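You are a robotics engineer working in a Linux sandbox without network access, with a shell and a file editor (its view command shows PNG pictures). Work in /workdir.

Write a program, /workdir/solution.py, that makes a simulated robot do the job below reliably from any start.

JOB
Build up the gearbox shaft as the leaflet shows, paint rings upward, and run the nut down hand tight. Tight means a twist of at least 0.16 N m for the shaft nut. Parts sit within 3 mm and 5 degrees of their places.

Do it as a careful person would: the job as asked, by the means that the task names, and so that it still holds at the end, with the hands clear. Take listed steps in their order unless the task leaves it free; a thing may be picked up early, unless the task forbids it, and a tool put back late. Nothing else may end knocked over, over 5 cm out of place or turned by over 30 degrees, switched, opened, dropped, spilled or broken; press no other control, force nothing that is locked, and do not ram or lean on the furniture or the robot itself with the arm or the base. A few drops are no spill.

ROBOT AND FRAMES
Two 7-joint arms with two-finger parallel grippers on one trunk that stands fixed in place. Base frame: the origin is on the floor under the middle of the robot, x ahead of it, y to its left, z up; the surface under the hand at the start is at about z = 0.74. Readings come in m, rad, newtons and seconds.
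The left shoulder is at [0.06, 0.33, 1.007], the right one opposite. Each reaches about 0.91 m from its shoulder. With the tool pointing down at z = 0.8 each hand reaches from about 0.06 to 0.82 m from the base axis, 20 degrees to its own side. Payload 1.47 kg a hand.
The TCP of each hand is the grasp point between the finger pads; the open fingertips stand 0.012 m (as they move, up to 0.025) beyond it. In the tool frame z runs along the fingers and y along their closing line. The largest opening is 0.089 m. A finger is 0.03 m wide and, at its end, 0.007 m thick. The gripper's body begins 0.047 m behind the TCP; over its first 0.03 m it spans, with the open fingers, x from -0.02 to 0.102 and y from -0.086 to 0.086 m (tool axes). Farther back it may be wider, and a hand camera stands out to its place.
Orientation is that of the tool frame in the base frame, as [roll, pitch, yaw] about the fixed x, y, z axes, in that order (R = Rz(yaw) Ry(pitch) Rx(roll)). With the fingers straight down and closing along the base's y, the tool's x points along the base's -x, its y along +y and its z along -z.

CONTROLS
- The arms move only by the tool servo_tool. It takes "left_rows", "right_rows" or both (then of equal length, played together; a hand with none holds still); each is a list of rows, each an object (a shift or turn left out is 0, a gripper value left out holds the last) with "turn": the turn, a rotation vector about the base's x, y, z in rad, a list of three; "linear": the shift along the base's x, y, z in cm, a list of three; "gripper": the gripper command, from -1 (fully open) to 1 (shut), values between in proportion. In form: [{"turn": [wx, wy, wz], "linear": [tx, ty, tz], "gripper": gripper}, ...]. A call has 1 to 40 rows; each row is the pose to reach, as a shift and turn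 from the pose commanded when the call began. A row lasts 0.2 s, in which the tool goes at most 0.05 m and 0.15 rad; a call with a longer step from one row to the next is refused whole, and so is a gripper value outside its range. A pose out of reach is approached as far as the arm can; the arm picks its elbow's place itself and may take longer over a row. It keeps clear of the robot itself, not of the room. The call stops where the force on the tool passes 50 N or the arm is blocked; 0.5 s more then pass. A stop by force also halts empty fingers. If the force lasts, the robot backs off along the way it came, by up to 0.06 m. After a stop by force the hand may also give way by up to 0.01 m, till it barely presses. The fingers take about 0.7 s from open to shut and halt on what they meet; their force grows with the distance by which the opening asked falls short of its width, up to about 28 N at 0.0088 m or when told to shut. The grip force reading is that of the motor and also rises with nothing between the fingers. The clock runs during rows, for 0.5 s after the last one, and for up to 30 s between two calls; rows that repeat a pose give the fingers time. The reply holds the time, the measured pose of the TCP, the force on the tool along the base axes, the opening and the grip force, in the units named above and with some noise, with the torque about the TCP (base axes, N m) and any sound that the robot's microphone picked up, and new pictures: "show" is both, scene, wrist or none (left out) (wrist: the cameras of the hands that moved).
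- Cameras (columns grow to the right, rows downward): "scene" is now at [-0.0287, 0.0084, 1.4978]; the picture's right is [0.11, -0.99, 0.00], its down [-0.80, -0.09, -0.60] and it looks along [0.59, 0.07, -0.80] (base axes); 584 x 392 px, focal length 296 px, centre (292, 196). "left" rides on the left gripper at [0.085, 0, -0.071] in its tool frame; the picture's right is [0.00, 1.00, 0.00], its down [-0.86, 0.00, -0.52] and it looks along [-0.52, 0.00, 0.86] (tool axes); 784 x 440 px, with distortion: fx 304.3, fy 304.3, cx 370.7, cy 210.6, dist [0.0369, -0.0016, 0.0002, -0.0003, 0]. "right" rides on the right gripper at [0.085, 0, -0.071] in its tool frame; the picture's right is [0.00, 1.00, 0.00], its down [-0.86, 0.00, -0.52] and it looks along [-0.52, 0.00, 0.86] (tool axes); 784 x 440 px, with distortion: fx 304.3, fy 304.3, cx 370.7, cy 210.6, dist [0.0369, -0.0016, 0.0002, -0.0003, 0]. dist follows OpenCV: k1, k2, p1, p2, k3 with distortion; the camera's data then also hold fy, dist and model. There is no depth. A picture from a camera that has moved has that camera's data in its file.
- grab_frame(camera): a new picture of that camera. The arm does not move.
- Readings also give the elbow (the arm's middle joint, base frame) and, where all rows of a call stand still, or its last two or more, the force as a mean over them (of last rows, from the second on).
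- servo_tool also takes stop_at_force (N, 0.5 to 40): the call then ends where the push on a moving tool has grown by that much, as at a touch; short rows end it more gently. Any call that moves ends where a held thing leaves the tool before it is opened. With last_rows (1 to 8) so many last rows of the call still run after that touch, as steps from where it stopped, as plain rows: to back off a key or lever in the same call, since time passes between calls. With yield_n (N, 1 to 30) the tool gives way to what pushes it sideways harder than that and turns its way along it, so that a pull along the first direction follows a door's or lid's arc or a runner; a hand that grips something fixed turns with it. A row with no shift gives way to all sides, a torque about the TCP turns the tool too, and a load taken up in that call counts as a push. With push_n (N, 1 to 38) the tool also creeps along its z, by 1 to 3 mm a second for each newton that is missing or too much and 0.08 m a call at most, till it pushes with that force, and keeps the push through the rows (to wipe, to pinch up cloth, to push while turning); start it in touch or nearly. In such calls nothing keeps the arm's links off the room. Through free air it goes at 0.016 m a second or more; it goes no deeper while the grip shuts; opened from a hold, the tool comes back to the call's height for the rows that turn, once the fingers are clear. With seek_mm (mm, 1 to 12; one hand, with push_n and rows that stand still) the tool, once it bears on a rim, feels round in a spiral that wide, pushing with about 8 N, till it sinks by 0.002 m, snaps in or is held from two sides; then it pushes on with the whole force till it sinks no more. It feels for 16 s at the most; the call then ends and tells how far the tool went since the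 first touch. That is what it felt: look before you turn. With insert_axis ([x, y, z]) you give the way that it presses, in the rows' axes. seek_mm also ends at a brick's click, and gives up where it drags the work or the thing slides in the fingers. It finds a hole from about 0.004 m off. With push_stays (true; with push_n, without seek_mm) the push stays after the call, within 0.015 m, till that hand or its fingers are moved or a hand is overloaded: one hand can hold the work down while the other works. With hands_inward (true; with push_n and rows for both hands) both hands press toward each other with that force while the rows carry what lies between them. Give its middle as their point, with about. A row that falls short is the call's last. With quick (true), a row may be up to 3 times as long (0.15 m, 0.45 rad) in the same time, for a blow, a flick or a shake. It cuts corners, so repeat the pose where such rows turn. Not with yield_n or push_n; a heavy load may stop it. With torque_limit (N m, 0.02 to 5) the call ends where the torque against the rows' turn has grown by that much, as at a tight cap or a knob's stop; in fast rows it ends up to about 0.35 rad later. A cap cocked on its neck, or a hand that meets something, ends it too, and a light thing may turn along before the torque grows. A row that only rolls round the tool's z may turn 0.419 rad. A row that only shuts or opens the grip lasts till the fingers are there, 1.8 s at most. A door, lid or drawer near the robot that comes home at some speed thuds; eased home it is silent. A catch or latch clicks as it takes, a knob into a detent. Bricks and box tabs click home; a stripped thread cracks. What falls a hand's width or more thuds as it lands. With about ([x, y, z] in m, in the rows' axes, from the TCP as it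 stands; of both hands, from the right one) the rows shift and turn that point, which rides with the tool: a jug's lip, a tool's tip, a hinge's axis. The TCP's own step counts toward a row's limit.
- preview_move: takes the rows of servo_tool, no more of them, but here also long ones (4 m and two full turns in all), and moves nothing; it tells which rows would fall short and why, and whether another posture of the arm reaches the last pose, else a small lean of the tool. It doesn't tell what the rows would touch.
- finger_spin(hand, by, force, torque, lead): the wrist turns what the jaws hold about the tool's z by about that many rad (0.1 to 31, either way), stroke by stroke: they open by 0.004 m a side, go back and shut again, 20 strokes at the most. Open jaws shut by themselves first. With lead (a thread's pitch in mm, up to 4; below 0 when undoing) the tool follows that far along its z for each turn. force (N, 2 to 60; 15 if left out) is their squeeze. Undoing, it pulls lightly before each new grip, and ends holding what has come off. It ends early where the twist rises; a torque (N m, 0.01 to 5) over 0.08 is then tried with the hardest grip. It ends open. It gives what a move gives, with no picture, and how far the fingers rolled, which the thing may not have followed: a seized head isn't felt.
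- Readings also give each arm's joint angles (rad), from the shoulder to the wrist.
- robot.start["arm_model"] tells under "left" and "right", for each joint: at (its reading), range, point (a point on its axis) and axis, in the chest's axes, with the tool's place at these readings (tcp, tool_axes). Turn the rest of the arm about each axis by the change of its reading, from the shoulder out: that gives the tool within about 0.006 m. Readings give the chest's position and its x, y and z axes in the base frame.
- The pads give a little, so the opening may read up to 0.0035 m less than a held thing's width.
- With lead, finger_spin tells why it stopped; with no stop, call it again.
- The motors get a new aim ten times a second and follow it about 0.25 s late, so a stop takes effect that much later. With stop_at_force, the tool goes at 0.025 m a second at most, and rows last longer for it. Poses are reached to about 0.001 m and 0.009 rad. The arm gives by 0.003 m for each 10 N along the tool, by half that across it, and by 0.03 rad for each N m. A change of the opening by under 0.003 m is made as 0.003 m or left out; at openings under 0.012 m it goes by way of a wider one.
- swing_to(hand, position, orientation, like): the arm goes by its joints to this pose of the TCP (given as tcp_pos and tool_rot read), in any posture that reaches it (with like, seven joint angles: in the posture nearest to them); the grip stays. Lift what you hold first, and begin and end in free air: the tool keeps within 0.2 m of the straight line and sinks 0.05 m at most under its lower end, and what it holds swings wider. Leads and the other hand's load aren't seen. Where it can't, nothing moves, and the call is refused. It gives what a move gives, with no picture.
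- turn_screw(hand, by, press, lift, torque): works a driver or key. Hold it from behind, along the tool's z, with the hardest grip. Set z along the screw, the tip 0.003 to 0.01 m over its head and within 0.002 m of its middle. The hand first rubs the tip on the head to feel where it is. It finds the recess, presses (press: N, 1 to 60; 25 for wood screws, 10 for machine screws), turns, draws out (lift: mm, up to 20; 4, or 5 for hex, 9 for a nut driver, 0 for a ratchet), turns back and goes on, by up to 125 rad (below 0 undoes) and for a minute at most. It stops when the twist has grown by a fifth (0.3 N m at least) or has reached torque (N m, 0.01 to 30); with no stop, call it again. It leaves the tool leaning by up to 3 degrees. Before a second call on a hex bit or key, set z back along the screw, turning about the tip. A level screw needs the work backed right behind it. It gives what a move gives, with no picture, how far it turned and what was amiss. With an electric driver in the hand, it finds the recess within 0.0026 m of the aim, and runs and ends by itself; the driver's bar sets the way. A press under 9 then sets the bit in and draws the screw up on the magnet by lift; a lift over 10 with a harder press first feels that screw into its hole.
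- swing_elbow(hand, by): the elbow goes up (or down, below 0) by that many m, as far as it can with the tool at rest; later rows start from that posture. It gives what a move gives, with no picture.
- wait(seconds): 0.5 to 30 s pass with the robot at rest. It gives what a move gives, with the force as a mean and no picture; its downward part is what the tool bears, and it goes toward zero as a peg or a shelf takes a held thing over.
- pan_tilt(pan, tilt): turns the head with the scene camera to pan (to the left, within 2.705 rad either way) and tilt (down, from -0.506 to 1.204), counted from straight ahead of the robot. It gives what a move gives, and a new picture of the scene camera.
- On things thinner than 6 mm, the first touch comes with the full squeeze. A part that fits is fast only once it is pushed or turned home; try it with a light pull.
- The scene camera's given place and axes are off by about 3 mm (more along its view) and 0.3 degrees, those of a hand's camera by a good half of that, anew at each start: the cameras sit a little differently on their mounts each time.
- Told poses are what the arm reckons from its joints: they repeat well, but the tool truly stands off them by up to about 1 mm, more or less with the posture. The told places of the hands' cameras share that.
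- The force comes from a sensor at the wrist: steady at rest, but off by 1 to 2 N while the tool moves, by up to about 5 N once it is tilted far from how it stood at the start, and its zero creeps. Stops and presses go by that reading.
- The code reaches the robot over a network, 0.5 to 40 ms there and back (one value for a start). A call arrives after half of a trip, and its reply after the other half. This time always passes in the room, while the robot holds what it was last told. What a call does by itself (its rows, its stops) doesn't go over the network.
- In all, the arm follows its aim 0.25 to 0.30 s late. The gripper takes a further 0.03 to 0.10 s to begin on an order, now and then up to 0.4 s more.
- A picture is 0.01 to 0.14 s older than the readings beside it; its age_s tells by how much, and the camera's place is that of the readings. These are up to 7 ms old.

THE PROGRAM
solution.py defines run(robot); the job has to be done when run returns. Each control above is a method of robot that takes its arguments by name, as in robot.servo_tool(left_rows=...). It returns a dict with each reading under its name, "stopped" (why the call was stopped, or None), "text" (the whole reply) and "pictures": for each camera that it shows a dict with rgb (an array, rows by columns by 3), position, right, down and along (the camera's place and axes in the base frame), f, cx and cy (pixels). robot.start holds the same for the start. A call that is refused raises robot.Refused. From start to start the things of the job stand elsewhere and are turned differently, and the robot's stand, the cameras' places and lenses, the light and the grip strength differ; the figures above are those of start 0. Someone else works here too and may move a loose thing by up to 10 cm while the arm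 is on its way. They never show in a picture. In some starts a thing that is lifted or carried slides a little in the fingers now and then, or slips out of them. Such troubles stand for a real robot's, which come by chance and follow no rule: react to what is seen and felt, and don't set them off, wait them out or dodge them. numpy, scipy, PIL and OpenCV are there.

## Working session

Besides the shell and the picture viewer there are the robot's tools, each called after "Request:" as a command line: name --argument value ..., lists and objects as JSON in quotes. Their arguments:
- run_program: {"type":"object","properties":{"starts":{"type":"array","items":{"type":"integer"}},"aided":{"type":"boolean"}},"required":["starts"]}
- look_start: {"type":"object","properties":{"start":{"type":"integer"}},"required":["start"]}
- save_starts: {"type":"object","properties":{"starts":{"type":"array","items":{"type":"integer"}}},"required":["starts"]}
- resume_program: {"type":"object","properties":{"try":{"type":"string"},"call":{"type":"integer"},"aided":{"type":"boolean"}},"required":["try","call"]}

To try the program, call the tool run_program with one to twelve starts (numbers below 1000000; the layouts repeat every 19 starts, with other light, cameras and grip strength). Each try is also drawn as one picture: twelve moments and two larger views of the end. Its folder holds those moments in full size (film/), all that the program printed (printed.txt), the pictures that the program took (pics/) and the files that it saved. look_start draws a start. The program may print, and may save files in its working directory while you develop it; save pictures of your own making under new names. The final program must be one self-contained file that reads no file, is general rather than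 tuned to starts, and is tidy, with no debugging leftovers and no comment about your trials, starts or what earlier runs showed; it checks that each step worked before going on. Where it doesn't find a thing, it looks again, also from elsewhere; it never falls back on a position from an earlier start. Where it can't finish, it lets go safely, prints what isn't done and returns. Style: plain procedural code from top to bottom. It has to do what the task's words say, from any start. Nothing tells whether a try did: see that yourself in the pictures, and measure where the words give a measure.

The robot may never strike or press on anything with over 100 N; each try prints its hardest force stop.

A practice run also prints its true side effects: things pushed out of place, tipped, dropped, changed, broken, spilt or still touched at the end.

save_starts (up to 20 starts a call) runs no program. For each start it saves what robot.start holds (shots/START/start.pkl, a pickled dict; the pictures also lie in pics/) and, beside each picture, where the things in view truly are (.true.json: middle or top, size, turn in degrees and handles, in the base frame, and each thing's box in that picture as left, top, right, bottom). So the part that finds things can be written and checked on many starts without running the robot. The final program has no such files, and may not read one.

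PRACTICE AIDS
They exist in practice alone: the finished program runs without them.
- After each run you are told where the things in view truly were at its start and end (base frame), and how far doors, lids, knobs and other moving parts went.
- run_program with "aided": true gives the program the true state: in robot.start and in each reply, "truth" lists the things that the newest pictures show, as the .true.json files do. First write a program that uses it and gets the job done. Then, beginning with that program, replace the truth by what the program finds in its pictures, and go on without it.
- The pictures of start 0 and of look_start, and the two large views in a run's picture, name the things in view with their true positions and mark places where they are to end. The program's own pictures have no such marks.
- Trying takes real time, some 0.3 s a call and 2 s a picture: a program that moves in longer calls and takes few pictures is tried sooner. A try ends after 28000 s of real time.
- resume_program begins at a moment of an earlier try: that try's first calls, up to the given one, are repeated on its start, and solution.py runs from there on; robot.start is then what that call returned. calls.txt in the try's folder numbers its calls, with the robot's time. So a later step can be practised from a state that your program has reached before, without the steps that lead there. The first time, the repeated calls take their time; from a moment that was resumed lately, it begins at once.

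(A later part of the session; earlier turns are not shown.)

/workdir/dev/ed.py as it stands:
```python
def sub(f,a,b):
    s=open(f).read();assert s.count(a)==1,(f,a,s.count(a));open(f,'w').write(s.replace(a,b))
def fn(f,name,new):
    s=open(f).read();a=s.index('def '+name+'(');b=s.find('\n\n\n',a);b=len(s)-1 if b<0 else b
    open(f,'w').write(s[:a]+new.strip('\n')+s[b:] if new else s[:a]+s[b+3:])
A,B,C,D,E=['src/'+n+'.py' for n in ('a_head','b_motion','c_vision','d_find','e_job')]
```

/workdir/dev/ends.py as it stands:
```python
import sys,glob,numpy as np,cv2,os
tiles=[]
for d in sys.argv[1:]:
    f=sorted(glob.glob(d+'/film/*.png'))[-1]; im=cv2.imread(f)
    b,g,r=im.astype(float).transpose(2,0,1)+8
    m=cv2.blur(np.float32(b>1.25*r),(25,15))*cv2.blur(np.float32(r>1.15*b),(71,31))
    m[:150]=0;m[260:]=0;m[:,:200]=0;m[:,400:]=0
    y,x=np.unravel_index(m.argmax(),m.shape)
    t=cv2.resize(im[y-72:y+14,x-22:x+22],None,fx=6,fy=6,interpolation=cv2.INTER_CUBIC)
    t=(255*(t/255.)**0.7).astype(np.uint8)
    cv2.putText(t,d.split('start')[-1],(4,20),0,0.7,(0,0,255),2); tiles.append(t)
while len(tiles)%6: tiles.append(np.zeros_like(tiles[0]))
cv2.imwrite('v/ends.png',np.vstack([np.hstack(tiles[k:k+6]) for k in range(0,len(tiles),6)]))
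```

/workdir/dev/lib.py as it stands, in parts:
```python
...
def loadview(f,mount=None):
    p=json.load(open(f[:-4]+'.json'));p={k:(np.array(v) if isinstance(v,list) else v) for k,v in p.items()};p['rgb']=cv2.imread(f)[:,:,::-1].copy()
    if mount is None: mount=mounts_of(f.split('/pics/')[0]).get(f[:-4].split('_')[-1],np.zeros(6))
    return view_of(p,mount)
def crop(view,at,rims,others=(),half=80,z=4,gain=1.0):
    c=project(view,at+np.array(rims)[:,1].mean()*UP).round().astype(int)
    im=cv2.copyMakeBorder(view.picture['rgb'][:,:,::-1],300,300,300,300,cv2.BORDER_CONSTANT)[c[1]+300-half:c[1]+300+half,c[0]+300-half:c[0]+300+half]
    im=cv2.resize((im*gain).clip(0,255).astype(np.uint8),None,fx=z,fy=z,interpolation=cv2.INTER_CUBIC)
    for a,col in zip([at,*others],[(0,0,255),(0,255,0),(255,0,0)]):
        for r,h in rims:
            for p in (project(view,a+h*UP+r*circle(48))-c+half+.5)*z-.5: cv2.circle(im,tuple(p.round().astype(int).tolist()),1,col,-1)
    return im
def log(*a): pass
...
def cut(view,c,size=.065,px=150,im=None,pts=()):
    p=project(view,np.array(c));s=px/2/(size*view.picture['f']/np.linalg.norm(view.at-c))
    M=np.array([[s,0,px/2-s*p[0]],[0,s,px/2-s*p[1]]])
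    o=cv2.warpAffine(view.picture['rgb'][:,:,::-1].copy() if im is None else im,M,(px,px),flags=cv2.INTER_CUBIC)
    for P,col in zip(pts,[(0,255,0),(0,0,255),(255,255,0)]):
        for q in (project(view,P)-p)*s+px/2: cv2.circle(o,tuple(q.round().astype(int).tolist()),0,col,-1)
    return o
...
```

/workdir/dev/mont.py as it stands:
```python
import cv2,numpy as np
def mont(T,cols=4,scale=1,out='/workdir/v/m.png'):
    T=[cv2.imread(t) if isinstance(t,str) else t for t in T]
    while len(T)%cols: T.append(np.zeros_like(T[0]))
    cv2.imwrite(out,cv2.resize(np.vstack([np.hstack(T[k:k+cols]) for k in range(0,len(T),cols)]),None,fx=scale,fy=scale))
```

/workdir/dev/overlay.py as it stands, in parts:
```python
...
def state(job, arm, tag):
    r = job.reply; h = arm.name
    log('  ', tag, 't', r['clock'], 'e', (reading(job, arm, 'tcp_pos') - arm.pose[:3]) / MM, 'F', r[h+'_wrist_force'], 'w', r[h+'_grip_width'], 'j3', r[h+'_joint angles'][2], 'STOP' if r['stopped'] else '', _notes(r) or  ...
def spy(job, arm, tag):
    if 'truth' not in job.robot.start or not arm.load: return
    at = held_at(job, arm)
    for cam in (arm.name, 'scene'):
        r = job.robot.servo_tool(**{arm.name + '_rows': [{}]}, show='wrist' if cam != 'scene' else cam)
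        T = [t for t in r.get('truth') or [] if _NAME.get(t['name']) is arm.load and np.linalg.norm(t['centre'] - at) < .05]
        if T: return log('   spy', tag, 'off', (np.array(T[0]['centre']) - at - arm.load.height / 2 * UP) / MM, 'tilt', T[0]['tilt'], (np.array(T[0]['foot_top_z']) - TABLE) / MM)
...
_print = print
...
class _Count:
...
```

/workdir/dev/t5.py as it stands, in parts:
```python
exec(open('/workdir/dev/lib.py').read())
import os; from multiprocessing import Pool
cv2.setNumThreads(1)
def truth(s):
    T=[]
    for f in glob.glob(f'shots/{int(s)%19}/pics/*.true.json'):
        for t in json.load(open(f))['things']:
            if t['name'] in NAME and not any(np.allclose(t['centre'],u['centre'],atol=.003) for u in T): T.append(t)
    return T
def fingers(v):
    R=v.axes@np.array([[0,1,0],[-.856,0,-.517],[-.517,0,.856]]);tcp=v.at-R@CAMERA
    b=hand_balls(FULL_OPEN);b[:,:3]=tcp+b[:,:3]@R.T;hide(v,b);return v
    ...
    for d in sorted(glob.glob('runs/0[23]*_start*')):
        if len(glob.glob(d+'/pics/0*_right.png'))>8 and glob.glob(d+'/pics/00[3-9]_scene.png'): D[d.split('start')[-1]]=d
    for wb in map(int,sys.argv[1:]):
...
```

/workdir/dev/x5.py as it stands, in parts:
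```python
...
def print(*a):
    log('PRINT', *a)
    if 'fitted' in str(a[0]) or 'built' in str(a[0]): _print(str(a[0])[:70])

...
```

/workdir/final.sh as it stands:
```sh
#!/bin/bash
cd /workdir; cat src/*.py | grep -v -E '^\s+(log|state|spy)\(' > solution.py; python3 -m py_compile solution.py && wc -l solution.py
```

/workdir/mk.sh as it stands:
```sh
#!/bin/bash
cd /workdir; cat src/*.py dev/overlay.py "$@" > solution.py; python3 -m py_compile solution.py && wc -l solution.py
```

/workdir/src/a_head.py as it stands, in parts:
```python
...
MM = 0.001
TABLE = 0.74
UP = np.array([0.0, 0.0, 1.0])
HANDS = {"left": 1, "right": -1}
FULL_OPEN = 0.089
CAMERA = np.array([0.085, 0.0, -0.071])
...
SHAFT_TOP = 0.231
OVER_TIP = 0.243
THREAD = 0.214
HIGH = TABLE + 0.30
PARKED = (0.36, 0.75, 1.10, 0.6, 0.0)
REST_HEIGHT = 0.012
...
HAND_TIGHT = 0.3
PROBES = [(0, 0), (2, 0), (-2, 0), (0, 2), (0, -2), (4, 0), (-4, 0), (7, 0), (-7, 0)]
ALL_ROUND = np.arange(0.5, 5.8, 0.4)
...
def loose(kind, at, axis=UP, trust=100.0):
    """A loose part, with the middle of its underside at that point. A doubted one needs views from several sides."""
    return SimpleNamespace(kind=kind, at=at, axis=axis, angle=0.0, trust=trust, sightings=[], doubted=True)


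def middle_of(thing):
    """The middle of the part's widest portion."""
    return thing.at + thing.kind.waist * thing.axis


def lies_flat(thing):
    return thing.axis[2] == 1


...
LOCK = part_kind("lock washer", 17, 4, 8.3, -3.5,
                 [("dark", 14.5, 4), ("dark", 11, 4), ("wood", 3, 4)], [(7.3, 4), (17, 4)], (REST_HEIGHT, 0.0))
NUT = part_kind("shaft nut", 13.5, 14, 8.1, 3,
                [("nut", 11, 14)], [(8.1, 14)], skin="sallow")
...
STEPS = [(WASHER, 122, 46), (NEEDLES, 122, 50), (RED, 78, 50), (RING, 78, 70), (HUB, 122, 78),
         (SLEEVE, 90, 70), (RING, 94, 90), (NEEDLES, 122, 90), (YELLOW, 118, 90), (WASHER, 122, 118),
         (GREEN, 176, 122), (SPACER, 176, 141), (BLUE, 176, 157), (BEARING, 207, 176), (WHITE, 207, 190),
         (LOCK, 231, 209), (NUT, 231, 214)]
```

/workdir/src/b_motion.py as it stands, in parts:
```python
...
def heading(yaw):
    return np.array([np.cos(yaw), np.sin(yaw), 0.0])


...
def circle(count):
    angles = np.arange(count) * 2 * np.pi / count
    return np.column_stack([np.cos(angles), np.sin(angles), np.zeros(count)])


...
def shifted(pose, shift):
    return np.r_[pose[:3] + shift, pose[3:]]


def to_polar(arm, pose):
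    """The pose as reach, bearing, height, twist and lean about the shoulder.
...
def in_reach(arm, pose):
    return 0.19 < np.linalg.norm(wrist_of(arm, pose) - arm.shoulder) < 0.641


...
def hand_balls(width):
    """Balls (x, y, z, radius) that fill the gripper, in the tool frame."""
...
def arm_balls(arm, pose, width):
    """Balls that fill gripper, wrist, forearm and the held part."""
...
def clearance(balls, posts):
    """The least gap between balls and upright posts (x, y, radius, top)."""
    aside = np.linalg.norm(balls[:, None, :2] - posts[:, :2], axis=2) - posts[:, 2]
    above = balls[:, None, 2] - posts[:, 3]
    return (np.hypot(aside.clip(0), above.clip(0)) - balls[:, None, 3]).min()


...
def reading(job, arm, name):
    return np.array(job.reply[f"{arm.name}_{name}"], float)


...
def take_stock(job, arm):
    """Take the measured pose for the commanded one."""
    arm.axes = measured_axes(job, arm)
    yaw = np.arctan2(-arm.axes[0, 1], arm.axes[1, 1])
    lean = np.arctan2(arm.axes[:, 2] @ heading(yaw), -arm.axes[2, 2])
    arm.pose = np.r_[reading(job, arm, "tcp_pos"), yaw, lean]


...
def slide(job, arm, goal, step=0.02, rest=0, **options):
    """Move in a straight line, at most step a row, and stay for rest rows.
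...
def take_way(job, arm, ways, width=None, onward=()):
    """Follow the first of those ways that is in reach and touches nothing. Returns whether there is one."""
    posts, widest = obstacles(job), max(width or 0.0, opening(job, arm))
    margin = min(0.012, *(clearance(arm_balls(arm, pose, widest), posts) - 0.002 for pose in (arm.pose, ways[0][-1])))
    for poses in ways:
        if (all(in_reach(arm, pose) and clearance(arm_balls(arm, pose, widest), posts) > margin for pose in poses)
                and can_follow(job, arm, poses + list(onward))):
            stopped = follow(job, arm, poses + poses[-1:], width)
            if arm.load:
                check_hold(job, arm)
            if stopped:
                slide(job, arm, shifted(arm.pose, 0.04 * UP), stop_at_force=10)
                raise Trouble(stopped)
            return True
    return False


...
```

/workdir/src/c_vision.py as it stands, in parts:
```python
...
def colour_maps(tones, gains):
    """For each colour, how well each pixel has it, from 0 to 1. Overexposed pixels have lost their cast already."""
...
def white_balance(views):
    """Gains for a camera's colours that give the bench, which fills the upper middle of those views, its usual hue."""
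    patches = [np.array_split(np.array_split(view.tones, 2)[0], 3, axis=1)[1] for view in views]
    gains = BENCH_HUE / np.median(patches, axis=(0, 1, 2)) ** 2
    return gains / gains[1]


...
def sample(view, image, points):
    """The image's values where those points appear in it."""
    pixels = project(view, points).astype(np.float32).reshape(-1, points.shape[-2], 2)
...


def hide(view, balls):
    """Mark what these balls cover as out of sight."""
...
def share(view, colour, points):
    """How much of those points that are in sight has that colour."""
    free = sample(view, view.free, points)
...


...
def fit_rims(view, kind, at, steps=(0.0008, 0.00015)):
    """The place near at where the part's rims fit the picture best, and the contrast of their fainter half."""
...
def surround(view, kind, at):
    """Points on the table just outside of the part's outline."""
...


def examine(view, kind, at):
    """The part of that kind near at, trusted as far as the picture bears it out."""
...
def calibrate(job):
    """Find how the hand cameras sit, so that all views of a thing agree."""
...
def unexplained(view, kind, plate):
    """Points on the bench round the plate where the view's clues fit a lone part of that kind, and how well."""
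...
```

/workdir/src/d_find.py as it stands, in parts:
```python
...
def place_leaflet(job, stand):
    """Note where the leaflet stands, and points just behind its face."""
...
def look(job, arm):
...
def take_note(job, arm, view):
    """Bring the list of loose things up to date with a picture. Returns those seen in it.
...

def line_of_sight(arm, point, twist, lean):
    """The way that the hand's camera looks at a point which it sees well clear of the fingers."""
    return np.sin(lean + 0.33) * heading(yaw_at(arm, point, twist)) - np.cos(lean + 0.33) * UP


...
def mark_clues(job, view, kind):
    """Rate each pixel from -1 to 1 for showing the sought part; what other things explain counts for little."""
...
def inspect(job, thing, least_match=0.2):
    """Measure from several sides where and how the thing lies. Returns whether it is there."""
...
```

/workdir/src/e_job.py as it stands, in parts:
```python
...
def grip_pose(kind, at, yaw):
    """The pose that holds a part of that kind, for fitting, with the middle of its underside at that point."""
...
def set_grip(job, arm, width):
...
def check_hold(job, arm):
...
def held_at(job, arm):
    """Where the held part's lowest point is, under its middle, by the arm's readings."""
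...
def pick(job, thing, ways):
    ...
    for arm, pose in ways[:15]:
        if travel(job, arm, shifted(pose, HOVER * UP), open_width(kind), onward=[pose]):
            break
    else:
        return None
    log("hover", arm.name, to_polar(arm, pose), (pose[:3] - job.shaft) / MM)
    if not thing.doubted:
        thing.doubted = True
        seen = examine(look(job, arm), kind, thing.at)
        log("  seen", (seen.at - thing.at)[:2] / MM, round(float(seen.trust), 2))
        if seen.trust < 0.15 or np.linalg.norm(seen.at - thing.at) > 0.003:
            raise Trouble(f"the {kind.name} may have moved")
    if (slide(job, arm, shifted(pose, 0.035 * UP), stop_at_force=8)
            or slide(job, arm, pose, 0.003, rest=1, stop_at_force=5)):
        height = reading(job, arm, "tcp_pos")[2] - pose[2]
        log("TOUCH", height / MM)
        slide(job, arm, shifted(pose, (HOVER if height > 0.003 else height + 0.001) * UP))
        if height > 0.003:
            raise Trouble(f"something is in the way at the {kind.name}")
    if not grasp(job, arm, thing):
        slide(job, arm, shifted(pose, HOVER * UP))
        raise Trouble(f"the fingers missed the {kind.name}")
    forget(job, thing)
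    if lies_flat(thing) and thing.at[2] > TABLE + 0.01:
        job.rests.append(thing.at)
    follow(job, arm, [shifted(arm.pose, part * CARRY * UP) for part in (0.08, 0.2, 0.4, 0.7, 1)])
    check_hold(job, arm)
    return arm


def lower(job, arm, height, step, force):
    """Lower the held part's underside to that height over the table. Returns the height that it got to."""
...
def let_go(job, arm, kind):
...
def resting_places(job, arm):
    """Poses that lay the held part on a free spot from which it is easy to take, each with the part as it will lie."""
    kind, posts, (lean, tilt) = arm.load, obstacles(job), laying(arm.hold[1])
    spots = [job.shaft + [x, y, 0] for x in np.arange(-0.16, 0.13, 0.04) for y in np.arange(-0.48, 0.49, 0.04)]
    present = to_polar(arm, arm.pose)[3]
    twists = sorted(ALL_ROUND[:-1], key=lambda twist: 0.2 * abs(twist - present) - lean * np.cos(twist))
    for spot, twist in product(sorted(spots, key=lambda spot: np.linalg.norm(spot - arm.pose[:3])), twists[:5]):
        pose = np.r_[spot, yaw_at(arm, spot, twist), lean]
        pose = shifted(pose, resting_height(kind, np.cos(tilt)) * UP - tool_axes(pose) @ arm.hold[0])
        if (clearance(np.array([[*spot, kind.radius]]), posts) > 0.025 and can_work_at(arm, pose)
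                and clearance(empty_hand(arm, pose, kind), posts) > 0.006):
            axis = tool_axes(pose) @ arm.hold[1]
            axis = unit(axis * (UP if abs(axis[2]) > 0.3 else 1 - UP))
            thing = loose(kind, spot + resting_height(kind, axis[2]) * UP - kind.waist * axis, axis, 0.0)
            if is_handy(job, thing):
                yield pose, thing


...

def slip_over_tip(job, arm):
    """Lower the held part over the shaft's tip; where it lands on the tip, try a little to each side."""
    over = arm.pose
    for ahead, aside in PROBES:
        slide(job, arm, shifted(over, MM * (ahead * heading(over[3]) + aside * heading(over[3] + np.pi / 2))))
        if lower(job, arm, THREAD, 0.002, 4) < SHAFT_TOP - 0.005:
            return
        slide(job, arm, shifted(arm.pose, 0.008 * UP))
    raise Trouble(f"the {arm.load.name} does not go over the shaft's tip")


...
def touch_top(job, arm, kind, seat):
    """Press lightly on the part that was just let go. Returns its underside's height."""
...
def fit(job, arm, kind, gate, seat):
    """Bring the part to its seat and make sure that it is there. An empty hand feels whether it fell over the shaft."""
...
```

```bash
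cd /workdir && cat > /tmp/d5.py <<'EOF'
exec(open('/workdir/dev/lib.py').read())
exec(open('/workdir/dev/t5.py').read().split('def truth')[1].join(['def truth','']).split('def one')[0])
d='runs/035_start116/pics/'
g=white_balance([loadview(f,np.zeros(6)) for f in sorted(glob.glob(d+'0*_right.png'))[1:5]])
job=SimpleNamespace(todo=[LOCK,NUT],things=[],rests=[np.array([.487,-.126,.752]),np.array([.458,.122,.752])],shaft=np.array([.635,0,TABLE]))
place_leaflet(job,np.array([.86,0,0.14]));ims=[]
for ns in [(727,730,733),(748,751,754),(774,777,780),(796,802,805),(825,828,831),(842,848,851),(869,875,878),(897,901,904),(922,925,928)]:
    V=[fingers(loadview(d+f'{n}_right.png',np.zeros(6))) for n in ns]
    for gg in (1.0,g):
        for v in V: v.colours=colour_maps(v.tones,gg); mark_clues(job,v,LOCK)
        p=unexplained(V[0],LOCK,job.shaft); p=min(p,key=lambda h:np.linalg.norm(h[0]-[.578,-.244,.752]))[0]
        views_around=lambda job,p:V; L=[];log=lambda *a:L.append(a)
        th=loose(LOCK,p);ok=inspect(job,th)
        print(ns[0],ok,(th.at-[0,0,TABLE])/MM,th.axis,'raw',L[0][3],L[0][4],L[0][5])
    ims+=[cut(v,middle_of(th),.045,130) for v in V]
mont(ims,9)
EOF
python3 /tmp/d5.py
```

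```text
727 True [ 578.35 -243.24    7.27] [-0.01 -0.18  0.98] raw [ -56.68 -243.61    9.23] [ 0.01  0.18 -0.98] 0.54
727 True [ 577.84 -242.94    8.4 ] [ 0.02 -0.17  0.99] raw [ -57.11 -243.28   10.37] [ 0.02 -0.17  0.99] 0.75
748 False [ 864. -208.   12.] [0. 0. 1.] raw [ 190.5  -207.87   39.86] [-0.49 -0.84  0.26] 0.16
748 True [ 604.29 -239.85    2.96] [ 0.2  -0.1   0.97] raw [ -30.31 -240.05    4.91] [ 0.2  -0.1   0.97] 0.7
774 False [ 864. -208.   12.] [0. 0. 1.] raw [ 204.79 -207.23   32.84] [-0.59 -0.77  0.23] 0.17
774 True [ 602.4  -238.82    2.6 ] [ 0.21 -0.01  0.98] raw [ -32.18 -238.84    4.55] [ 0.21 -0.01  0.98] 0.68
796 False [ 864. -208.   12.] [0. 0. 1.] raw [ 204.49 -207.32   33.55] [-0.62 -0.78  0.12] 0.17
796 True [ 597.91 -239.04    2.82] [ 0.22 -0.03  0.97] raw [ -36.64 -239.11    4.77] [ 0.22 -0.03  0.97] 0.67
825 False [ 864. -208.   12.] [0. 0. 1.] raw [ 202.14 -205.17   34.04] [ 0.61 -0.74 -0.28] 0.16
825 True [ 596.72 -239.34    3.59] [ 0.26 -0.08  0.96] raw [ -37.76 -239.5     5.52] [ 0.26 -0.08  0.96] 0.69
842 True [ 602.19 -249.79    0.  ] [0. 0. 1.] raw [ -32.81 -249.79    1.19] [-0.    0.01 -1.  ] 0.4
842 True [ 602.27 -250.03    0.  ] [0. 0. 1.] raw [ -32.73 -250.03    2.31] [ 0.04 -0.07  1.  ] 0.76
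869 True [ 610.57 -246.56    0.  ] [0. 0. 1.] raw [ -24.43 -246.56    1.67] [ 0.03 -0.03  1.  ] 0.41
869 True [ 610.02 -246.24    0.  ] [0. 0. 1.] raw [ -24.98 -246.24    2.16] [ 0.06 -0.03  1.  ] 0.73
897 True [ 635.47 -237.67    0.  ] [0. 0. 1.] raw [   0.47 -237.67    1.03] [ 0.  0. -1.] 0.28
897 True [ 635.4  -238.47    0.  ] [0. 0. 1.] raw [   0.4  -238.47    1.05] [0. 0. 1.] 0.64
922 True [ 551.52 -119.35    0.  ] [0. 0. 1.] raw [ -83.48 -119.35    1.32] [-0.01 -0.01  1.  ] 0.39
922 True [ 549.24 -119.91    0.  ] [0. 0. 1.] raw [ -85.76 -119.91    1.4 ] [ 0.02 -0.    1.  ] 0.73
```

View /workdir/v/m.png

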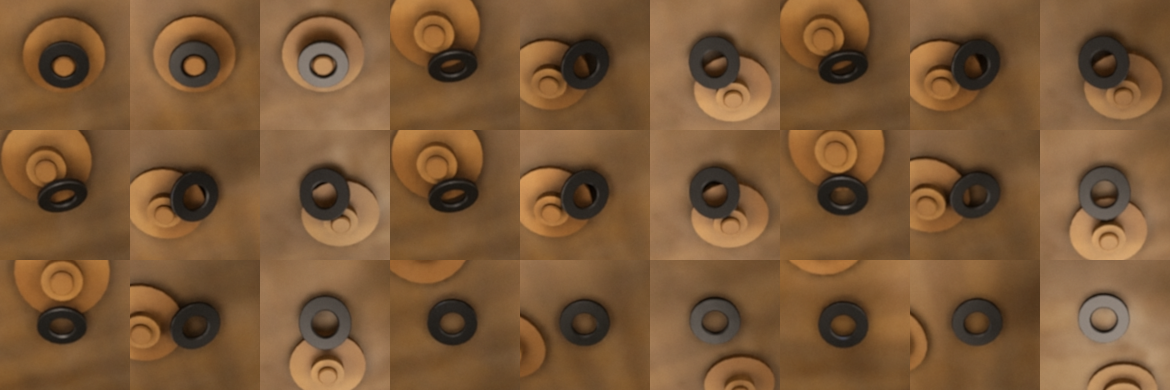

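```bash
cd /workdir && cat >> dev/lib.py <<'EOF'
def fingers(v,w=FULL_OPEN):
    R=v.axes@np.array([[0,1,0],[-.856,0,-.517],[-.517,0,.856]]);tcp=v.at-R@CAMERA
    b=hand_balls(w);b[:,:3]=tcp+b[:,:3]@R.T;hide(v,b);return v
def resurvey(run):
    arms=[SimpleNamespace(name=n,side=s,shoulder=np.array([0.06,0.33*s,1.007]),load=None) for n,s in HANDS.items()]
    job=SimpleNamespace(arms=arms,todo=[k for k,_,_ in STEPS],things=[],rests=[],felt=[],passed_over=[],mounts={n:np.zeros(6) for n in HANDS})
    for arm in arms:
        V=[fingers(loadview(f,np.zeros(6))) for f in sorted(glob.glob(run+f'/pics/0*_{arm.name}.png'))[1:10]]
        arm.gains=white_balance(V[:4])
        for v in V: v.colours=colour_maps(v.tones,arm.gains);take_note(job,arm,v)
    calibrate(job);return job
def pic(job,run,n,w=FULL_OPEN):
    f=glob.glob(f'{run}/pics/{n:03d}_*.png')[0];arm=job.arms['right' in f]
    v=fingers(loadview(f,job.mounts[arm.name]),w);v.colours=colour_maps(v.tones,arm.gains);return v
EOF
cat > /tmp/d6.py <<'EOF'
exec(open('/workdir/dev/lib.py').read())
run='runs/035_start116';job=resurvey(run);print({k:v/MM for k,v in job.mounts.items()},len(job.things))
job.shaft=np.array([.635,0,TABLE]);place_leaflet(job,np.array([.86,0,0.14]));job.things=[];job.todo=[LOCK,NUT]
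V=[pic(job,run,n) for n in (727,730,733)]
views_around=lambda job,p:V; log=print
th=loose(LOCK,np.array([.578,-.244,.752]));print(inspect(job,th),th.at/MM,th.axis)
for v in V: t=examine(v,LOCK,np.array([.578,-.244,.752]));print(t.at/MM,t.trust)
EOF
python3 /tmp/d6.py; grep -h "mounts" runs/03*/log.txt | sed 's/.*mounts//' | sort -u | head -20
```

```text
{'left': array([-0.93,  0.26, -1.88, -3.97,  0.37,  1.45]), 'right': array([ 0.93,  3.42,  0.1 ,  3.1 , -0.93,  0.58])} 17
inspect lock washer 3 [ -56.78 -243.55   14.85] [ 0.12 -0.14  0.98] 0.76 []
True [ 577.99 -243.28  752.  ] [0. 0. 1.]
[ 578.5  -243.85  752.  ] 1.4589423
[ 577.7 -243.7  752. ] 1.3397264
[ 577.7 -242.4  752. ] 0.7808841
 [ 0.13  0.44  0.35 -3.48 -0.46 -2.3 ] [-2.32  1.57  1.09  0.48 -0.52  1.33] things 17 t 78.5
 [ 0.24 -1.3  -1.36  1.7   2.32  0.14] [ 0.32  2.67  0.44  0.58 -0.36 -1.09] things 16 t 83.2
 [ 0.78  0.1  -3.82 -1.79  1.17  2.08] [-0.76  1.53 -3.14  0.73  3.96  7.19] things 17 t 74.2
 [ 0.79  0.16 -3.4  -1.61  0.71  1.58] [-0.86  1.18 -2.97 -0.54  4.69  7.48] things 16 t 73.6
 [ 0.82  0.34  0.74  1.33  1.92 -2.26] [-0.35  1.18 -1.14 -4.71 -1.48 -1.26] things 17 t 73.3
 [ 1.68  1.05 -2.62 -1.64  3.47  1.96] [ 0.33  0.08  1.9  -3.16  0.48 -3.  ] things 16 t 77.2
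 [ 2.4   0.66 -3.34 -3.13 -3.2   0.5 ] [-1.12  1.02  0.7  -0.77 -1.04  0.8 ] things 17 t 76.7
 [ 2.52  0.62 -3.28 -3.53 -3.49  0.25] [-1.1   0.97  0.61 -0.96 -1.48  1.31] things 17 t 78.2
 [-0.4   0.84  0.56 -2.    1.16 -1.81] [-2.02  0.91  0.87 -2.98 -1.25  0.82] things 17 t 76.1
 [-0.96  1.91 -0.75 -1.7  -0.32  1.08] [-0.04  1.76 -1.34  3.57 -2.27  1.77] things 17 t 77.4
 [-1.05  1.68 -1.24 -2.41 -2.33 -0.73] [-2.88 -0.35  2.78 -2.44 -0.58  0.21] things 17 t 66.8
 [-1.95 -0.19 -1.3  -6.48  1.79  1.22] [ 0.88  0.64  0.91 -6.14 -2.48  1.18] things 17 t 75.1
 [-1.96 -0.06 -1.65 -5.99  2.32  0.14] [ 1.11  0.58  1.25 -6.19 -3.79  0.87] things 16 t 76.3
 [-2.21  1.58 -1.3  -2.   -1.86  1.24] [-1.61  1.24  1.94 -2.94  4.83 -0.79] things 17 t 74.8
 [-2.55  1.48 -1.7  -3.36 -0.4   1.74] [-1.49  1.14  1.74 -3.72  3.74 -0.86] things 17 t 75.7
 [-2.84  1.39 -3.31  1.31 -0.52 -0.63] [ 0.35  0.84  4.82 -1.81  3.87 -0.84] things 17 t 74.4
 [-3.03  1.59 -3.59 -0.5   0.4  -0.1 ] [ 0.21  0.69  4.98 -2.09  4.04  0.62] things 17 t 75.5
```

```bash
cd /workdir && cat > /tmp/d7.py <<'EOF'
exec(open('/workdir/dev/lib.py').read())
ims=[]
for run,k in [('034_start102',-4),('034_start104',-4),('035_start112',-4),('035_start113',-4),('035_start118',-4),('035_start107',-1),('035_start110',-1),('035_start108',-1)]:
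    f=sorted(glob.glob(f'runs/{run}/pics/*.png'))[k];v=fingers(loadview(f,np.zeros(6)),.041)
    R=v.axes@np.array([[0,1,0],[-.856,0,-.517],[-.517,0,.856]]);tcp=v.at-R@CAMERA;at=np.r_[tcp[:2],TABLE]
    a,sharp=fit_rims(v,NUT,at)
    def meas(P):
        r,g,b=np.log(sample(v,v.tones**2+8,P)).T; return np.median([r-g-.6*(g-b),g-b,g],axis=1)
    print(run,(a-at)/MM,np.array([share(v,'nut',a+.014*UP+.011*circle(36)),share(v,'wood',surround(v,NUT,a)),sharp]),meas(a+.014*UP+.011*circle(36)))
    ims.append(crop(v,a,NUT.rims,[at],half=60,z=2))
mont(ims,8,.7)
EOF
python3 /tmp/d7.py
```

```text
034_start102 [0.5  2.55 0.  ] [0.   1.   3.05] [-0.02  0.04  5.37]
034_start104 [-0.8 -1.6  0. ] [0.   0.99 2.95] [-0.    0.    5.57]
035_start112 [-0.5  -1.75  0.  ] [0.09 0.99 2.91] [-0.14  0.25  5.56]
035_start113 [1.1  0.65 0.  ] [0.   1.   2.75] [-0.02  0.01  5.57]
035_start118 [-2.1 -2.4  0. ] [1.   1.   2.41] [-0.3   0.67  5.32]
035_start107 [0.3 0.  0. ] [0.95 1.   2.82] [-0.23  0.53  5.38]
035_start110 [-1.3   0.35  0.  ] [1.   1.   2.57] [-0.27  0.54  5.53]
035_start108 [0.5  0.15 0.  ] [0.6  1.   2.73] [-0.26  0.45  5.57]
```

View /workdir/v/m.png

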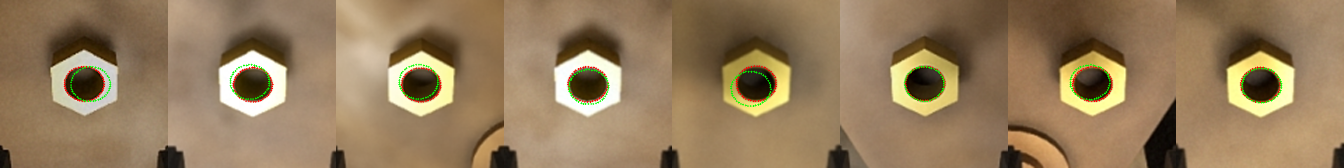

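```bash
cd /workdir && cat > /tmp/e5.py <<'EOF'
exec(open('dev/ed.py').read())
sub(A,'THREAD = 0.214\n','THREAD = 0.214\nTHREAD_START = 0.2235\n')
sub(B,'''        if (all(in_reach(arm, pose) and clearance(arm_balls(arm, pose, widest), posts) > margin for pose in poses)
''','''        if (all(in_reach(arm, pose) for pose in poses[3:])
                and all(clearance(arm_balls(arm, pose, widest), posts) > margin for pose in poses)
''')
sub(E,'''        seen = examine(look(job, arm), kind, thing.at)
        log("  seen", (seen.at - thing.at)[:2] / MM, round(float(seen.trust), 2))
        if seen.trust < 0.15 or np.linalg.norm(seen.at - thing.at) > 0.003:
''','''        if not lies_as_noted(look(job, arm), thing):
''')
sub(D,'def line_of_sight(','''def lies_as_noted(view, thing):
    at, sharp = fit_rims(view, thing.kind, thing.at)
    log("  seen", (at - thing.at)[:2] / MM, round(float(sharp), 2), round(float(examine(view, thing.kind, at).trust), 2))
    return np.linalg.norm(at - thing.at) < 0.003 and (sharp > 1.5 or examine(view, thing.kind, at).trust > 0.15)


def line_of_sight(''')
sub(E,'''    if lies_flat(thing) and thing.at[2] > TABLE + 0.01:
''','''    if REST_HEIGHT in kind.levels and thing.axis[2] > 0.9 and thing.at[2] > TABLE + REST_HEIGHT / 2:
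''')
sub(E,'''    """Poses that lay the held part on a free spot from which it is easy to take, each with the part as it will lie."""
''','''    """Poses that lay the held part on a new, free spot where it is easy to take, each with the part as it will lie."""
''')
sub(E,'''    present = to_polar(arm, arm.pose)[3]
''','''    spots = [spot for spot in spots if np.linalg.norm(spot[:2] - arm.pose[:2]) > 0.075]
    present = to_polar(arm, arm.pose)[3]
''')
sub(E,'def slip_over_tip(','''def is_caught(job, arm):
    """Whether the held part, eased off what it landed on, meets the shaft on both sides."""
    middle, stops = np.r_[arm.pose[:2], reading(job, arm, "tcp_pos")[2] + MM, arm.pose[3:]], []
    slide(job, arm, middle)
    for aside in (0.005, -0.005):
        goal = shifted(middle, aside * heading(middle[3] + np.pi / 2))
        stops.append(slide(job, arm, goal, 0.0005, stop_at_force=2.5))
        state(job, arm, f"caught {(reading(job, arm, 'tcp_pos') - middle[:3]) / MM}")
        check_hold(job, arm)
        slide(job, arm, middle)
    return all(stops)


def slip_over_tip(''')
sub(E,'''    """Lower the held part over the shaft's tip; where it lands on the tip, try a little to each side."""
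''','''    """Lower the held part over the shaft's tip; where it lands on the tip, try a little to each side.

    The nut sinks so little that a slide in the fingers can hide it.
    """
''')
sub(E,'< SHAFT_TOP - 0.005:','< SHAFT_TOP - 0.005 or (arm.load is NUT and is_caught(job, arm)):')
sub(E,'''        slip_over_tip(job, arm)
    else:
        height = touch_top(job, arm, NUT, seat)
''','''        slip_over_tip(job, arm)
        if np.linalg.norm(held_at(job, arm) - job.shaft - THREAD_START * UP) > 0.0025:
            let_go(job, arm, NUT)
    if not arm.load:
        height = touch_top(job, arm, NUT, seat)
''')
EOF
python3 /tmp/e5.py; cat > dev/x7.py <<'EOF'
def run(robot):
    arms = [SimpleNamespace(name=name, side=side, shoulder=np.array([0.06, 0.33 * side, 1.007]), load=None, gains=1.0) for name, side in HANDS.items()]
    job = SimpleNamespace(robot=_Count(robot), reply=robot.start, arms=arms, mounts={'left': np.array([-0.93,  0.26, -1.88, -3.97,  0.37,  1.45])*MM, 'right': np.array([ 0.93,  3.42,  0.1 ,  3.1 , -0.93,  0.58])*MM},
                          todo=[NUT], things=[], rests=[np.array([.487,-.126,.752]),np.array([.458,.122,.752])], felt=[], passed_over=[])
    for a in arms: take_stock(job, a)
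    arm = arms[0]
    job.shaft = job.last_seen = np.r_[arm.pose[:2], TABLE]; place_leaflet(job, np.array([.86,0,0.14]))
    arm.load, arm.span, arm.hold = NUT, .027, np.array([[0,0,.0213],[0,0,-1.]])
    spy(job, arm, 'start')
    fit(job, arm, NUT, .231, .214)
    _print(open('log.txt').read()[-3500:])
EOF
./mk.sh dev/x7.py && python3 dev/lint.py | cut -c1-200
```

```text
1654 solution.py
unused globals {'_load'} long 
```

Request:
resume_program --try "035_start116" --call 899 --aided true

```text
start 116: the program ran to its end; ended at 2064 s after 18 calls; force stops 0; side effects: none; picture: runs/036_start116/film.png
truly, at the start (base frame, m): thrust washer middle [0.458, 0.122, 0.754], turned -71.0 degrees; needle bearing middle [0.647, 0.149, 0.754], turned -66.0 degrees; red-ringed gear middle [0.745, 0.148, 0.754], turned 92.0 degrees; brass synchro ring middle [0.569, -0.429, 0.744], turned -167.0 degrees; synchro hub middle [0.49, 0.005, 0.746], turned -73.0 degrees; shift sleeve middle [0.659, -0.369, 0.752], turned -8.0 degrees; brass synchro ring middle [0.621, 0.448, 0.744], turned -119.0 degrees; needle bearing middle [0.738, 0.049, 0.754], turned -156.0 degrees; yellow-ringed gear middle [0.693, -0.245, 0.754], turned 143.0 degrees; thrust washer middle [0.487, -0.127, 0.754], turned -85.0 degrees; green-ringed gear middle [0.683, 0.303, 0.749], turned 150.0 degrees; spacer tube middle [0.492, -0.333, 0.748], turned 50.0 degrees; blue-ringed gear middle [0.703, -0.117, 0.749], turned 33.0 degrees; ball bearing middle [0.528, 0.409, 0.747], turned -144.0 degrees; white-ringed gear middle [0.564, 0.281, 0.749], turned -177.0 degrees; dark lock washer middle [0.578, -0.244, 0.754], turned -111.0 degrees
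truly, at the end (base frame, m): needle bearing middle [0.674, 0.11, 0.754], turned -170.0 degrees; red-ringed gear middle [0.634, 0.0, 0.804], turned 71.0 degrees; shift sleeve middle [0.635, 0.001, 0.822], turned 33.0 degrees; yellow-ringed gear middle [0.636, 0.001, 0.844], turned 173.0 degrees; green-ringed gear middle [0.635, 0.0, 0.871], turned 106.0 degrees; blue-ringed gear middle [0.635, 0.0, 0.906], turned 14.0 degrees; ball bearing middle [0.635, 0.0, 0.923], turned 164.0 degrees; white-ringed gear middle [0.635, 0.0, 0.939], turned 132.0 degrees; dark lock washer middle [0.63, -0.255, 0.742], turned -113.0 degrees; shaft nut middle [0.635, 0.0, 0.961], turned -120.0 degrees; washer rest middle [0.487, -0.126, 0.748], turned -85.0 degrees; leaflet middle [0.931, 0.003, 0.873], turned -82.0 degrees; washer rest middle [0.458, 0.122, 0.748], turned -71.0 degrees; washer rest middle [0.548, -0.255, 0.748], turned -111.0 degrees
   spy start off [-0.1  0.3  0.6] tilt 1 [243. 257.]
   spy over off [-0.1  0.3  0.6] tilt 1 [243. 257.]
   lower 214: 222.8 t 1887.9 e [ 0.1 -0.4  0. ] F [0.0, 0.0, 0.5] w 0.0268 j3 -0.15 STOP 
   spy down off [-0.2  0.7  0.2] tilt 0 [223. 237.]
   spin 220.2 t 1950.4 e [0. 0. 0.] F [-0.3, -0.2, 0.3] w 0.0412 j3 0.475  ['fingers rolled: 18.5', 'strokes: 7']
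   spin 215.6 t 2011.6 e [0. 0. 0.] F [0.0, 0.0, 0.2] w 0.0412 j3 0.511  ['fingers rolled: 15.708', 'strokes: 6']
   spin 216.1 t 2043.4 e [0. 0. 0.] F [0.2, 0.0, 0.2] w 0.0412 j3 0.079 STOP ['fingers rolled: 3.351', 'strokes: 4', 'stopped: the twist at the wrist rose to the torque asked for']
   spin 216.2 t 2055.0 e [0. 0. 0.] F [0.2, -0.1, 0.4] w 0.0412 j3 0.08 STOP ['fingers rolled: 0.0', 'strokes: 2', 'stopped: the twist at the wrist rose to the torque asked for']
   PRESS 214.9 t 2060.2 e [-0.1 -0.1  0. ] F [0.0, -0.1, 0.6] w 0.0192 j3 0.082 STOP
```

```bash
cd /workdir && python3 - <<'EOF'
s=open('dev/x7.py').read()
s=s[:s.index("    spy(job, arm, 'start')")]+'''    global spin
    real = spin
    slip_over_tip(job, arm); let_go(job, arm, NUT)
    for up, ahead in ((6, 0), (3, 0), (0, 3), (5, -2.5), (8, 0), (0, 6), (6, 1)):
        log('TEST', up, ahead)
        g = grip_pose(NUT, job.shaft + THREAD_START * UP, arm.pose[3])
        slide(job, arm, shifted(g, MM * (up * UP + ahead * heading(g[3]))), .003)
        set_grip(job, arm, 0)
        arm.load, arm.hold = NUT, np.array([[0,0,.0213],[0,0,-1.]])
        lower(job, arm, OVER_TIP, .005, 20)
        spin = real if (up, ahead) == (6, 1) else lambda job, arm, by: let_go(job, arm, NUT) or True
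        try: fit(job, arm, NUT, .231, .214)
        except (Hopeless, Trouble) as t:
            log(t)
            if arm.load or not job.on_shaft: break
'''
open('dev/x7.py','w').write(s)
EOF
./mk.sh dev/x7.py
```

```text
1666 solution.py
```

Request:
resume_program --try "035_start116" --call 899 --aided true

```text
start 116: the program ran to its end; ended at 2519 s after 316 calls; force stops 0; side effects: none; picture: runs/037_start116/film.png
truly, at the start (base frame, m): thrust washer middle [0.458, 0.122, 0.754], turned -71.0 degrees; needle bearing middle [0.647, 0.149, 0.754], turned -66.0 degrees; red-ringed gear middle [0.745, 0.148, 0.754], turned 92.0 degrees; brass synchro ring middle [0.569, -0.429, 0.744], turned -167.0 degrees; synchro hub middle [0.49, 0.005, 0.746], turned -73.0 degrees; shift sleeve middle [0.659, -0.369, 0.752], turned -8.0 degrees; brass synchro ring middle [0.621, 0.448, 0.744], turned -119.0 degrees; needle bearing middle [0.738, 0.049, 0.754], turned -156.0 degrees; yellow-ringed gear middle [0.693, -0.245, 0.754], turned 143.0 degrees; thrust washer middle [0.487, -0.127, 0.754], turned -85.0 degrees; green-ringed gear middle [0.683, 0.303, 0.749], turned 150.0 degrees; spacer tube middle [0.492, -0.333, 0.748], turned 50.0 degrees; blue-ringed gear middle [0.703, -0.117, 0.749], turned 33.0 degrees; ball bearing middle [0.528, 0.409, 0.747], turned -144.0 degrees; white-ringed gear middle [0.564, 0.281, 0.749], turned -177.0 degrees; dark lock washer middle [0.578, -0.244, 0.754], turned -111.0 degrees
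truly, at the end (base frame, m): needle bearing middle [0.674, 0.11, 0.754], turned -170.0 degrees; red-ringed gear middle [0.634, 0.0, 0.804], turned 71.0 degrees; shift sleeve middle [0.635, 0.001, 0.822], turned 33.0 degrees; yellow-ringed gear middle [0.636, 0.001, 0.844], turned 173.0 degrees; green-ringed gear middle [0.635, 0.0, 0.871], turned 106.0 degrees; blue-ringed gear middle [0.635, 0.0, 0.906], turned 14.0 degrees; ball bearing middle [0.635, 0.0, 0.923], turned 164.0 degrees; white-ringed gear middle [0.635, 0.0, 0.939], turned 132.0 degrees; dark lock washer middle [0.63, -0.255, 0.742], turned -113.0 degrees; shaft nut middle [0.635, 0.0, 0.961], turned -120.0 degrees; washer rest middle [0.487, -0.126, 0.748], turned -85.0 degrees; leaflet middle [0.931, 0.003, 0.873], turned -82.0 degrees; washer rest middle [0.458, 0.122, 0.748], turned -71.0 degrees; washer rest middle [0.548, -0.255, 0.748], turned -111.0 degrees
```

```bash
cd /workdir && sed -E 's/ t [0-9.]+ e .* j3 [-0-9.]+//; s/\[.fingers rolled.*//; s/ +/ /g' runs/037_start116/log.txt | tr '\n' ';' | sed 's/TEST/\nTEST/g' | cut -c1-1100
```

```text
 lower 214: 223.0 STOP ;
TEST 6 0; lower 243: 243.7 ; spy over off [-0.1 1. -6. ] tilt 0 [237. 251.]; lower 214: 229.0 STOP ; caught [ 0.1 -0.2 -1. ] STOP ; caught [ 0.1 -0.2 -1. ] STOP ; PRESS 224.0 STOP ; PRESS 224.0 STOP ; gripped ; spy down off [ 0. 0.5 -1. ] tilt 0 [223. 237.]; PRESS 224.0 STOP ; PRESS 224.0 STOP ;the shaft nut does not go down to its seat;
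TEST 3 0; lower 243: 241.8 ; spy over off [-0.5 0.3 -2.5] tilt 0 [240. 254.]; lower 214: 225.8 STOP ; spy down off [-0.1 0.5 -2.8] tilt 0 [223. 237.]; PRESS 224.0 STOP ; PRESS 224.0 STOP ;the shaft nut does not go down to its seat;
TEST 0 3; lower 243: 242.4 ; spy over off [ 2.4 -0.6 -0.1] tilt 0 [242. 256.]; lower 214: 230.0 STOP ; caught [-2.7 -4.7 -0.3] ; caught [ 3. 3.9 -0.7] ; lower 214: 227.9 STOP ; caught [-2.87 -4.1 1.1 ] ; caught [2.23 4.3 1. ] ; lower 214: 230.0 STOP ; caught [-2.33 -4.4 -0.5 ] ; caught [2.67 3.7 0. ] ; lower 214: 229.9 STOP ; caught [-1.8 -4.77 0.4 ] ; caught [2.4 3.93 0.6 ] ; lower 214: 229.9 STOP ; caught [-2.7 -3.93 0.8 ] ; caught [2.9 4.27 0.2 ] ; lower 214: 223.0 STOP ; PRESS 224.1 STOP ; PRESS 224.1 STOP ; gripped ; spy down off [-0.3 0.6 -1.1] tilt 0 [223. 237.]; PRESS 224.0 STOP ; PRESS 224.0 STOP ;the shaft nut does not go down to its seat;
TEST 5 -2.5; lower 243: 243.1 ; spy over off [-2.5 2. -3.9] tilt 0 [238. 252.]; lower 214: 234.3 STOP ; caught [-2.6 -4.5 0.7] ; caught [ 2.1 4.3 -0.1] ; lower 214: 234.3 STOP ; caught [-1.77 -4.5 0.4 ] ; caught [ 1.93 4.1 -0.2 ] ; lower 214: 227.7 STOP ; caught [ 0.37 -0.7 -1. ] STOP ; caught [ 0.67 -0.3 0.1 ] STOP ; PRESS 224.1 STOP ; PRESS 224.1 STOP ; gripped ; spy down off [ 0. 1. -1.1] tilt 0 [223. 237.]; PRESS 224.1 STOP ; PRESS 224.1 STOP ;the shaft nut does not go down to its seat;
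TEST 8 0; lower 243: 242.3 ; spy over off [-0.3 0.7 -7.3] tilt 0 [235. 249.]; lower 214: 230.5 STOP ; caught [ 0.2 -0.3 -0.9] STOP ; caught [ 0.8 -0.1 0.1] STOP ; PRESS 224.2 STOP ; PRESS 224.2 STOP ; gripped ; spy down off [-0.3 0.5 -1.2] tilt 0 [223. 237.]; PRESS 224.1 STOP ; PRESS 224.1 STOP ;the shaft nut does not go down to its seat;
TEST 0 6; lower 243: 242.5 ; spy over off [ 4.7 -2.9 2.4] tilt 0 [244. 258.]; lower 214: 228.7 STOP ; caught [-1.8 -4.9 0.6] ; caught [2.7 4. 0. ] ; lower 214: 228.7 STOP ; caught [-2.47 -4.1 0.1 ] ; caught [2.73 4.3 0.1 ] ; lower 214: 228.6 STOP ; caught [-2.23 -3.6 0. ] ; caught [ 2.47 4.7 -0.5 ] ; lower 214: 228.8 STOP ; caught [-1.6 -3.97 -0.4 ] ; caught [2.9 3.93 0. ] ; lower 214: 228.6 STOP ; caught [-2.3 -3.83 -0.1 ] ; caught [3. 4.47 0.4 ] ; lower 214: 228.9 STOP ; caught [-1.63 -3.89 -0.8 ] ; caught [ 1.87 4.21 -0.7 ] ; lower 214: 228.5 STOP ; caught [-1.97 -4.31 0.6 ] ; caught [ 2.53 4.29 -0.3 ] ; lower 214: 221.8 STOP ; PRESS 224.2 STOP ; PRESS 224.2 STOP ; gripped ; spy down off [ 0. 0.4 -1.2] tilt 0 [223. 237.]; PRESS 224.0 STOP ; PRESS 224.2 STOP ;the shaft nut does not go down to its seat;
TEST 6 1; lower 243: 243.8 ; spy over off [ 1. -0.3 -4.7] tilt 0 [237. 251.]; lower 214: 228.3 STOP ; caught [-0.8 0.3 -0.9] STOP ; caught [-0.8 0.3 -0.9] STOP ; PRESS 224.0 STOP ; PRESS 224.0 STOP ; gripped ; spy down off [-0.3 0.9 -1. ] tilt 0 [223. 237.]; spin 219.6 ; spin 216.3 ; spin 216.0 STOP ; spin 216.0 STOP ; PRESS 215.1 STOP ;
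```

```bash
cd /workdir && cat > /tmp/e6.py <<'EOF'
exec(open('dev/ed.py').read())
sub(A,'PROBES = [(0, 0), (2, 0), (-2, 0), (0, 2), (0, -2), (4, 0), (-4, 0), (7, 0), (-7, 0)]','PROBES = [(0, 0), (1.5, 0), (-1.5, 0), (0, 1.5), (0, -1.5), (3, 0), (-3, 0), (4.5, 0), (-4.5, 0), (6.5, 0), (-6.5, 0)]')
EOF
python3 /tmp/e6.py; ./final.sh; python3 dev/lint.py; ./mk.sh; python3 dev/lint.py; python3 dev/ends.py runs/035_start1*; python3 -c "
import cv2;i=cv2.imread('v/ends.png');cv2.imwrite('v/ends.png',cv2.resize(i,None,fx=.6,fy=.6,interpolation=cv2.INTER_AREA))"
```

```text
1562 solution.py
unused globals set() long []
1643 solution.py
unused globals {'_load'} long 
```

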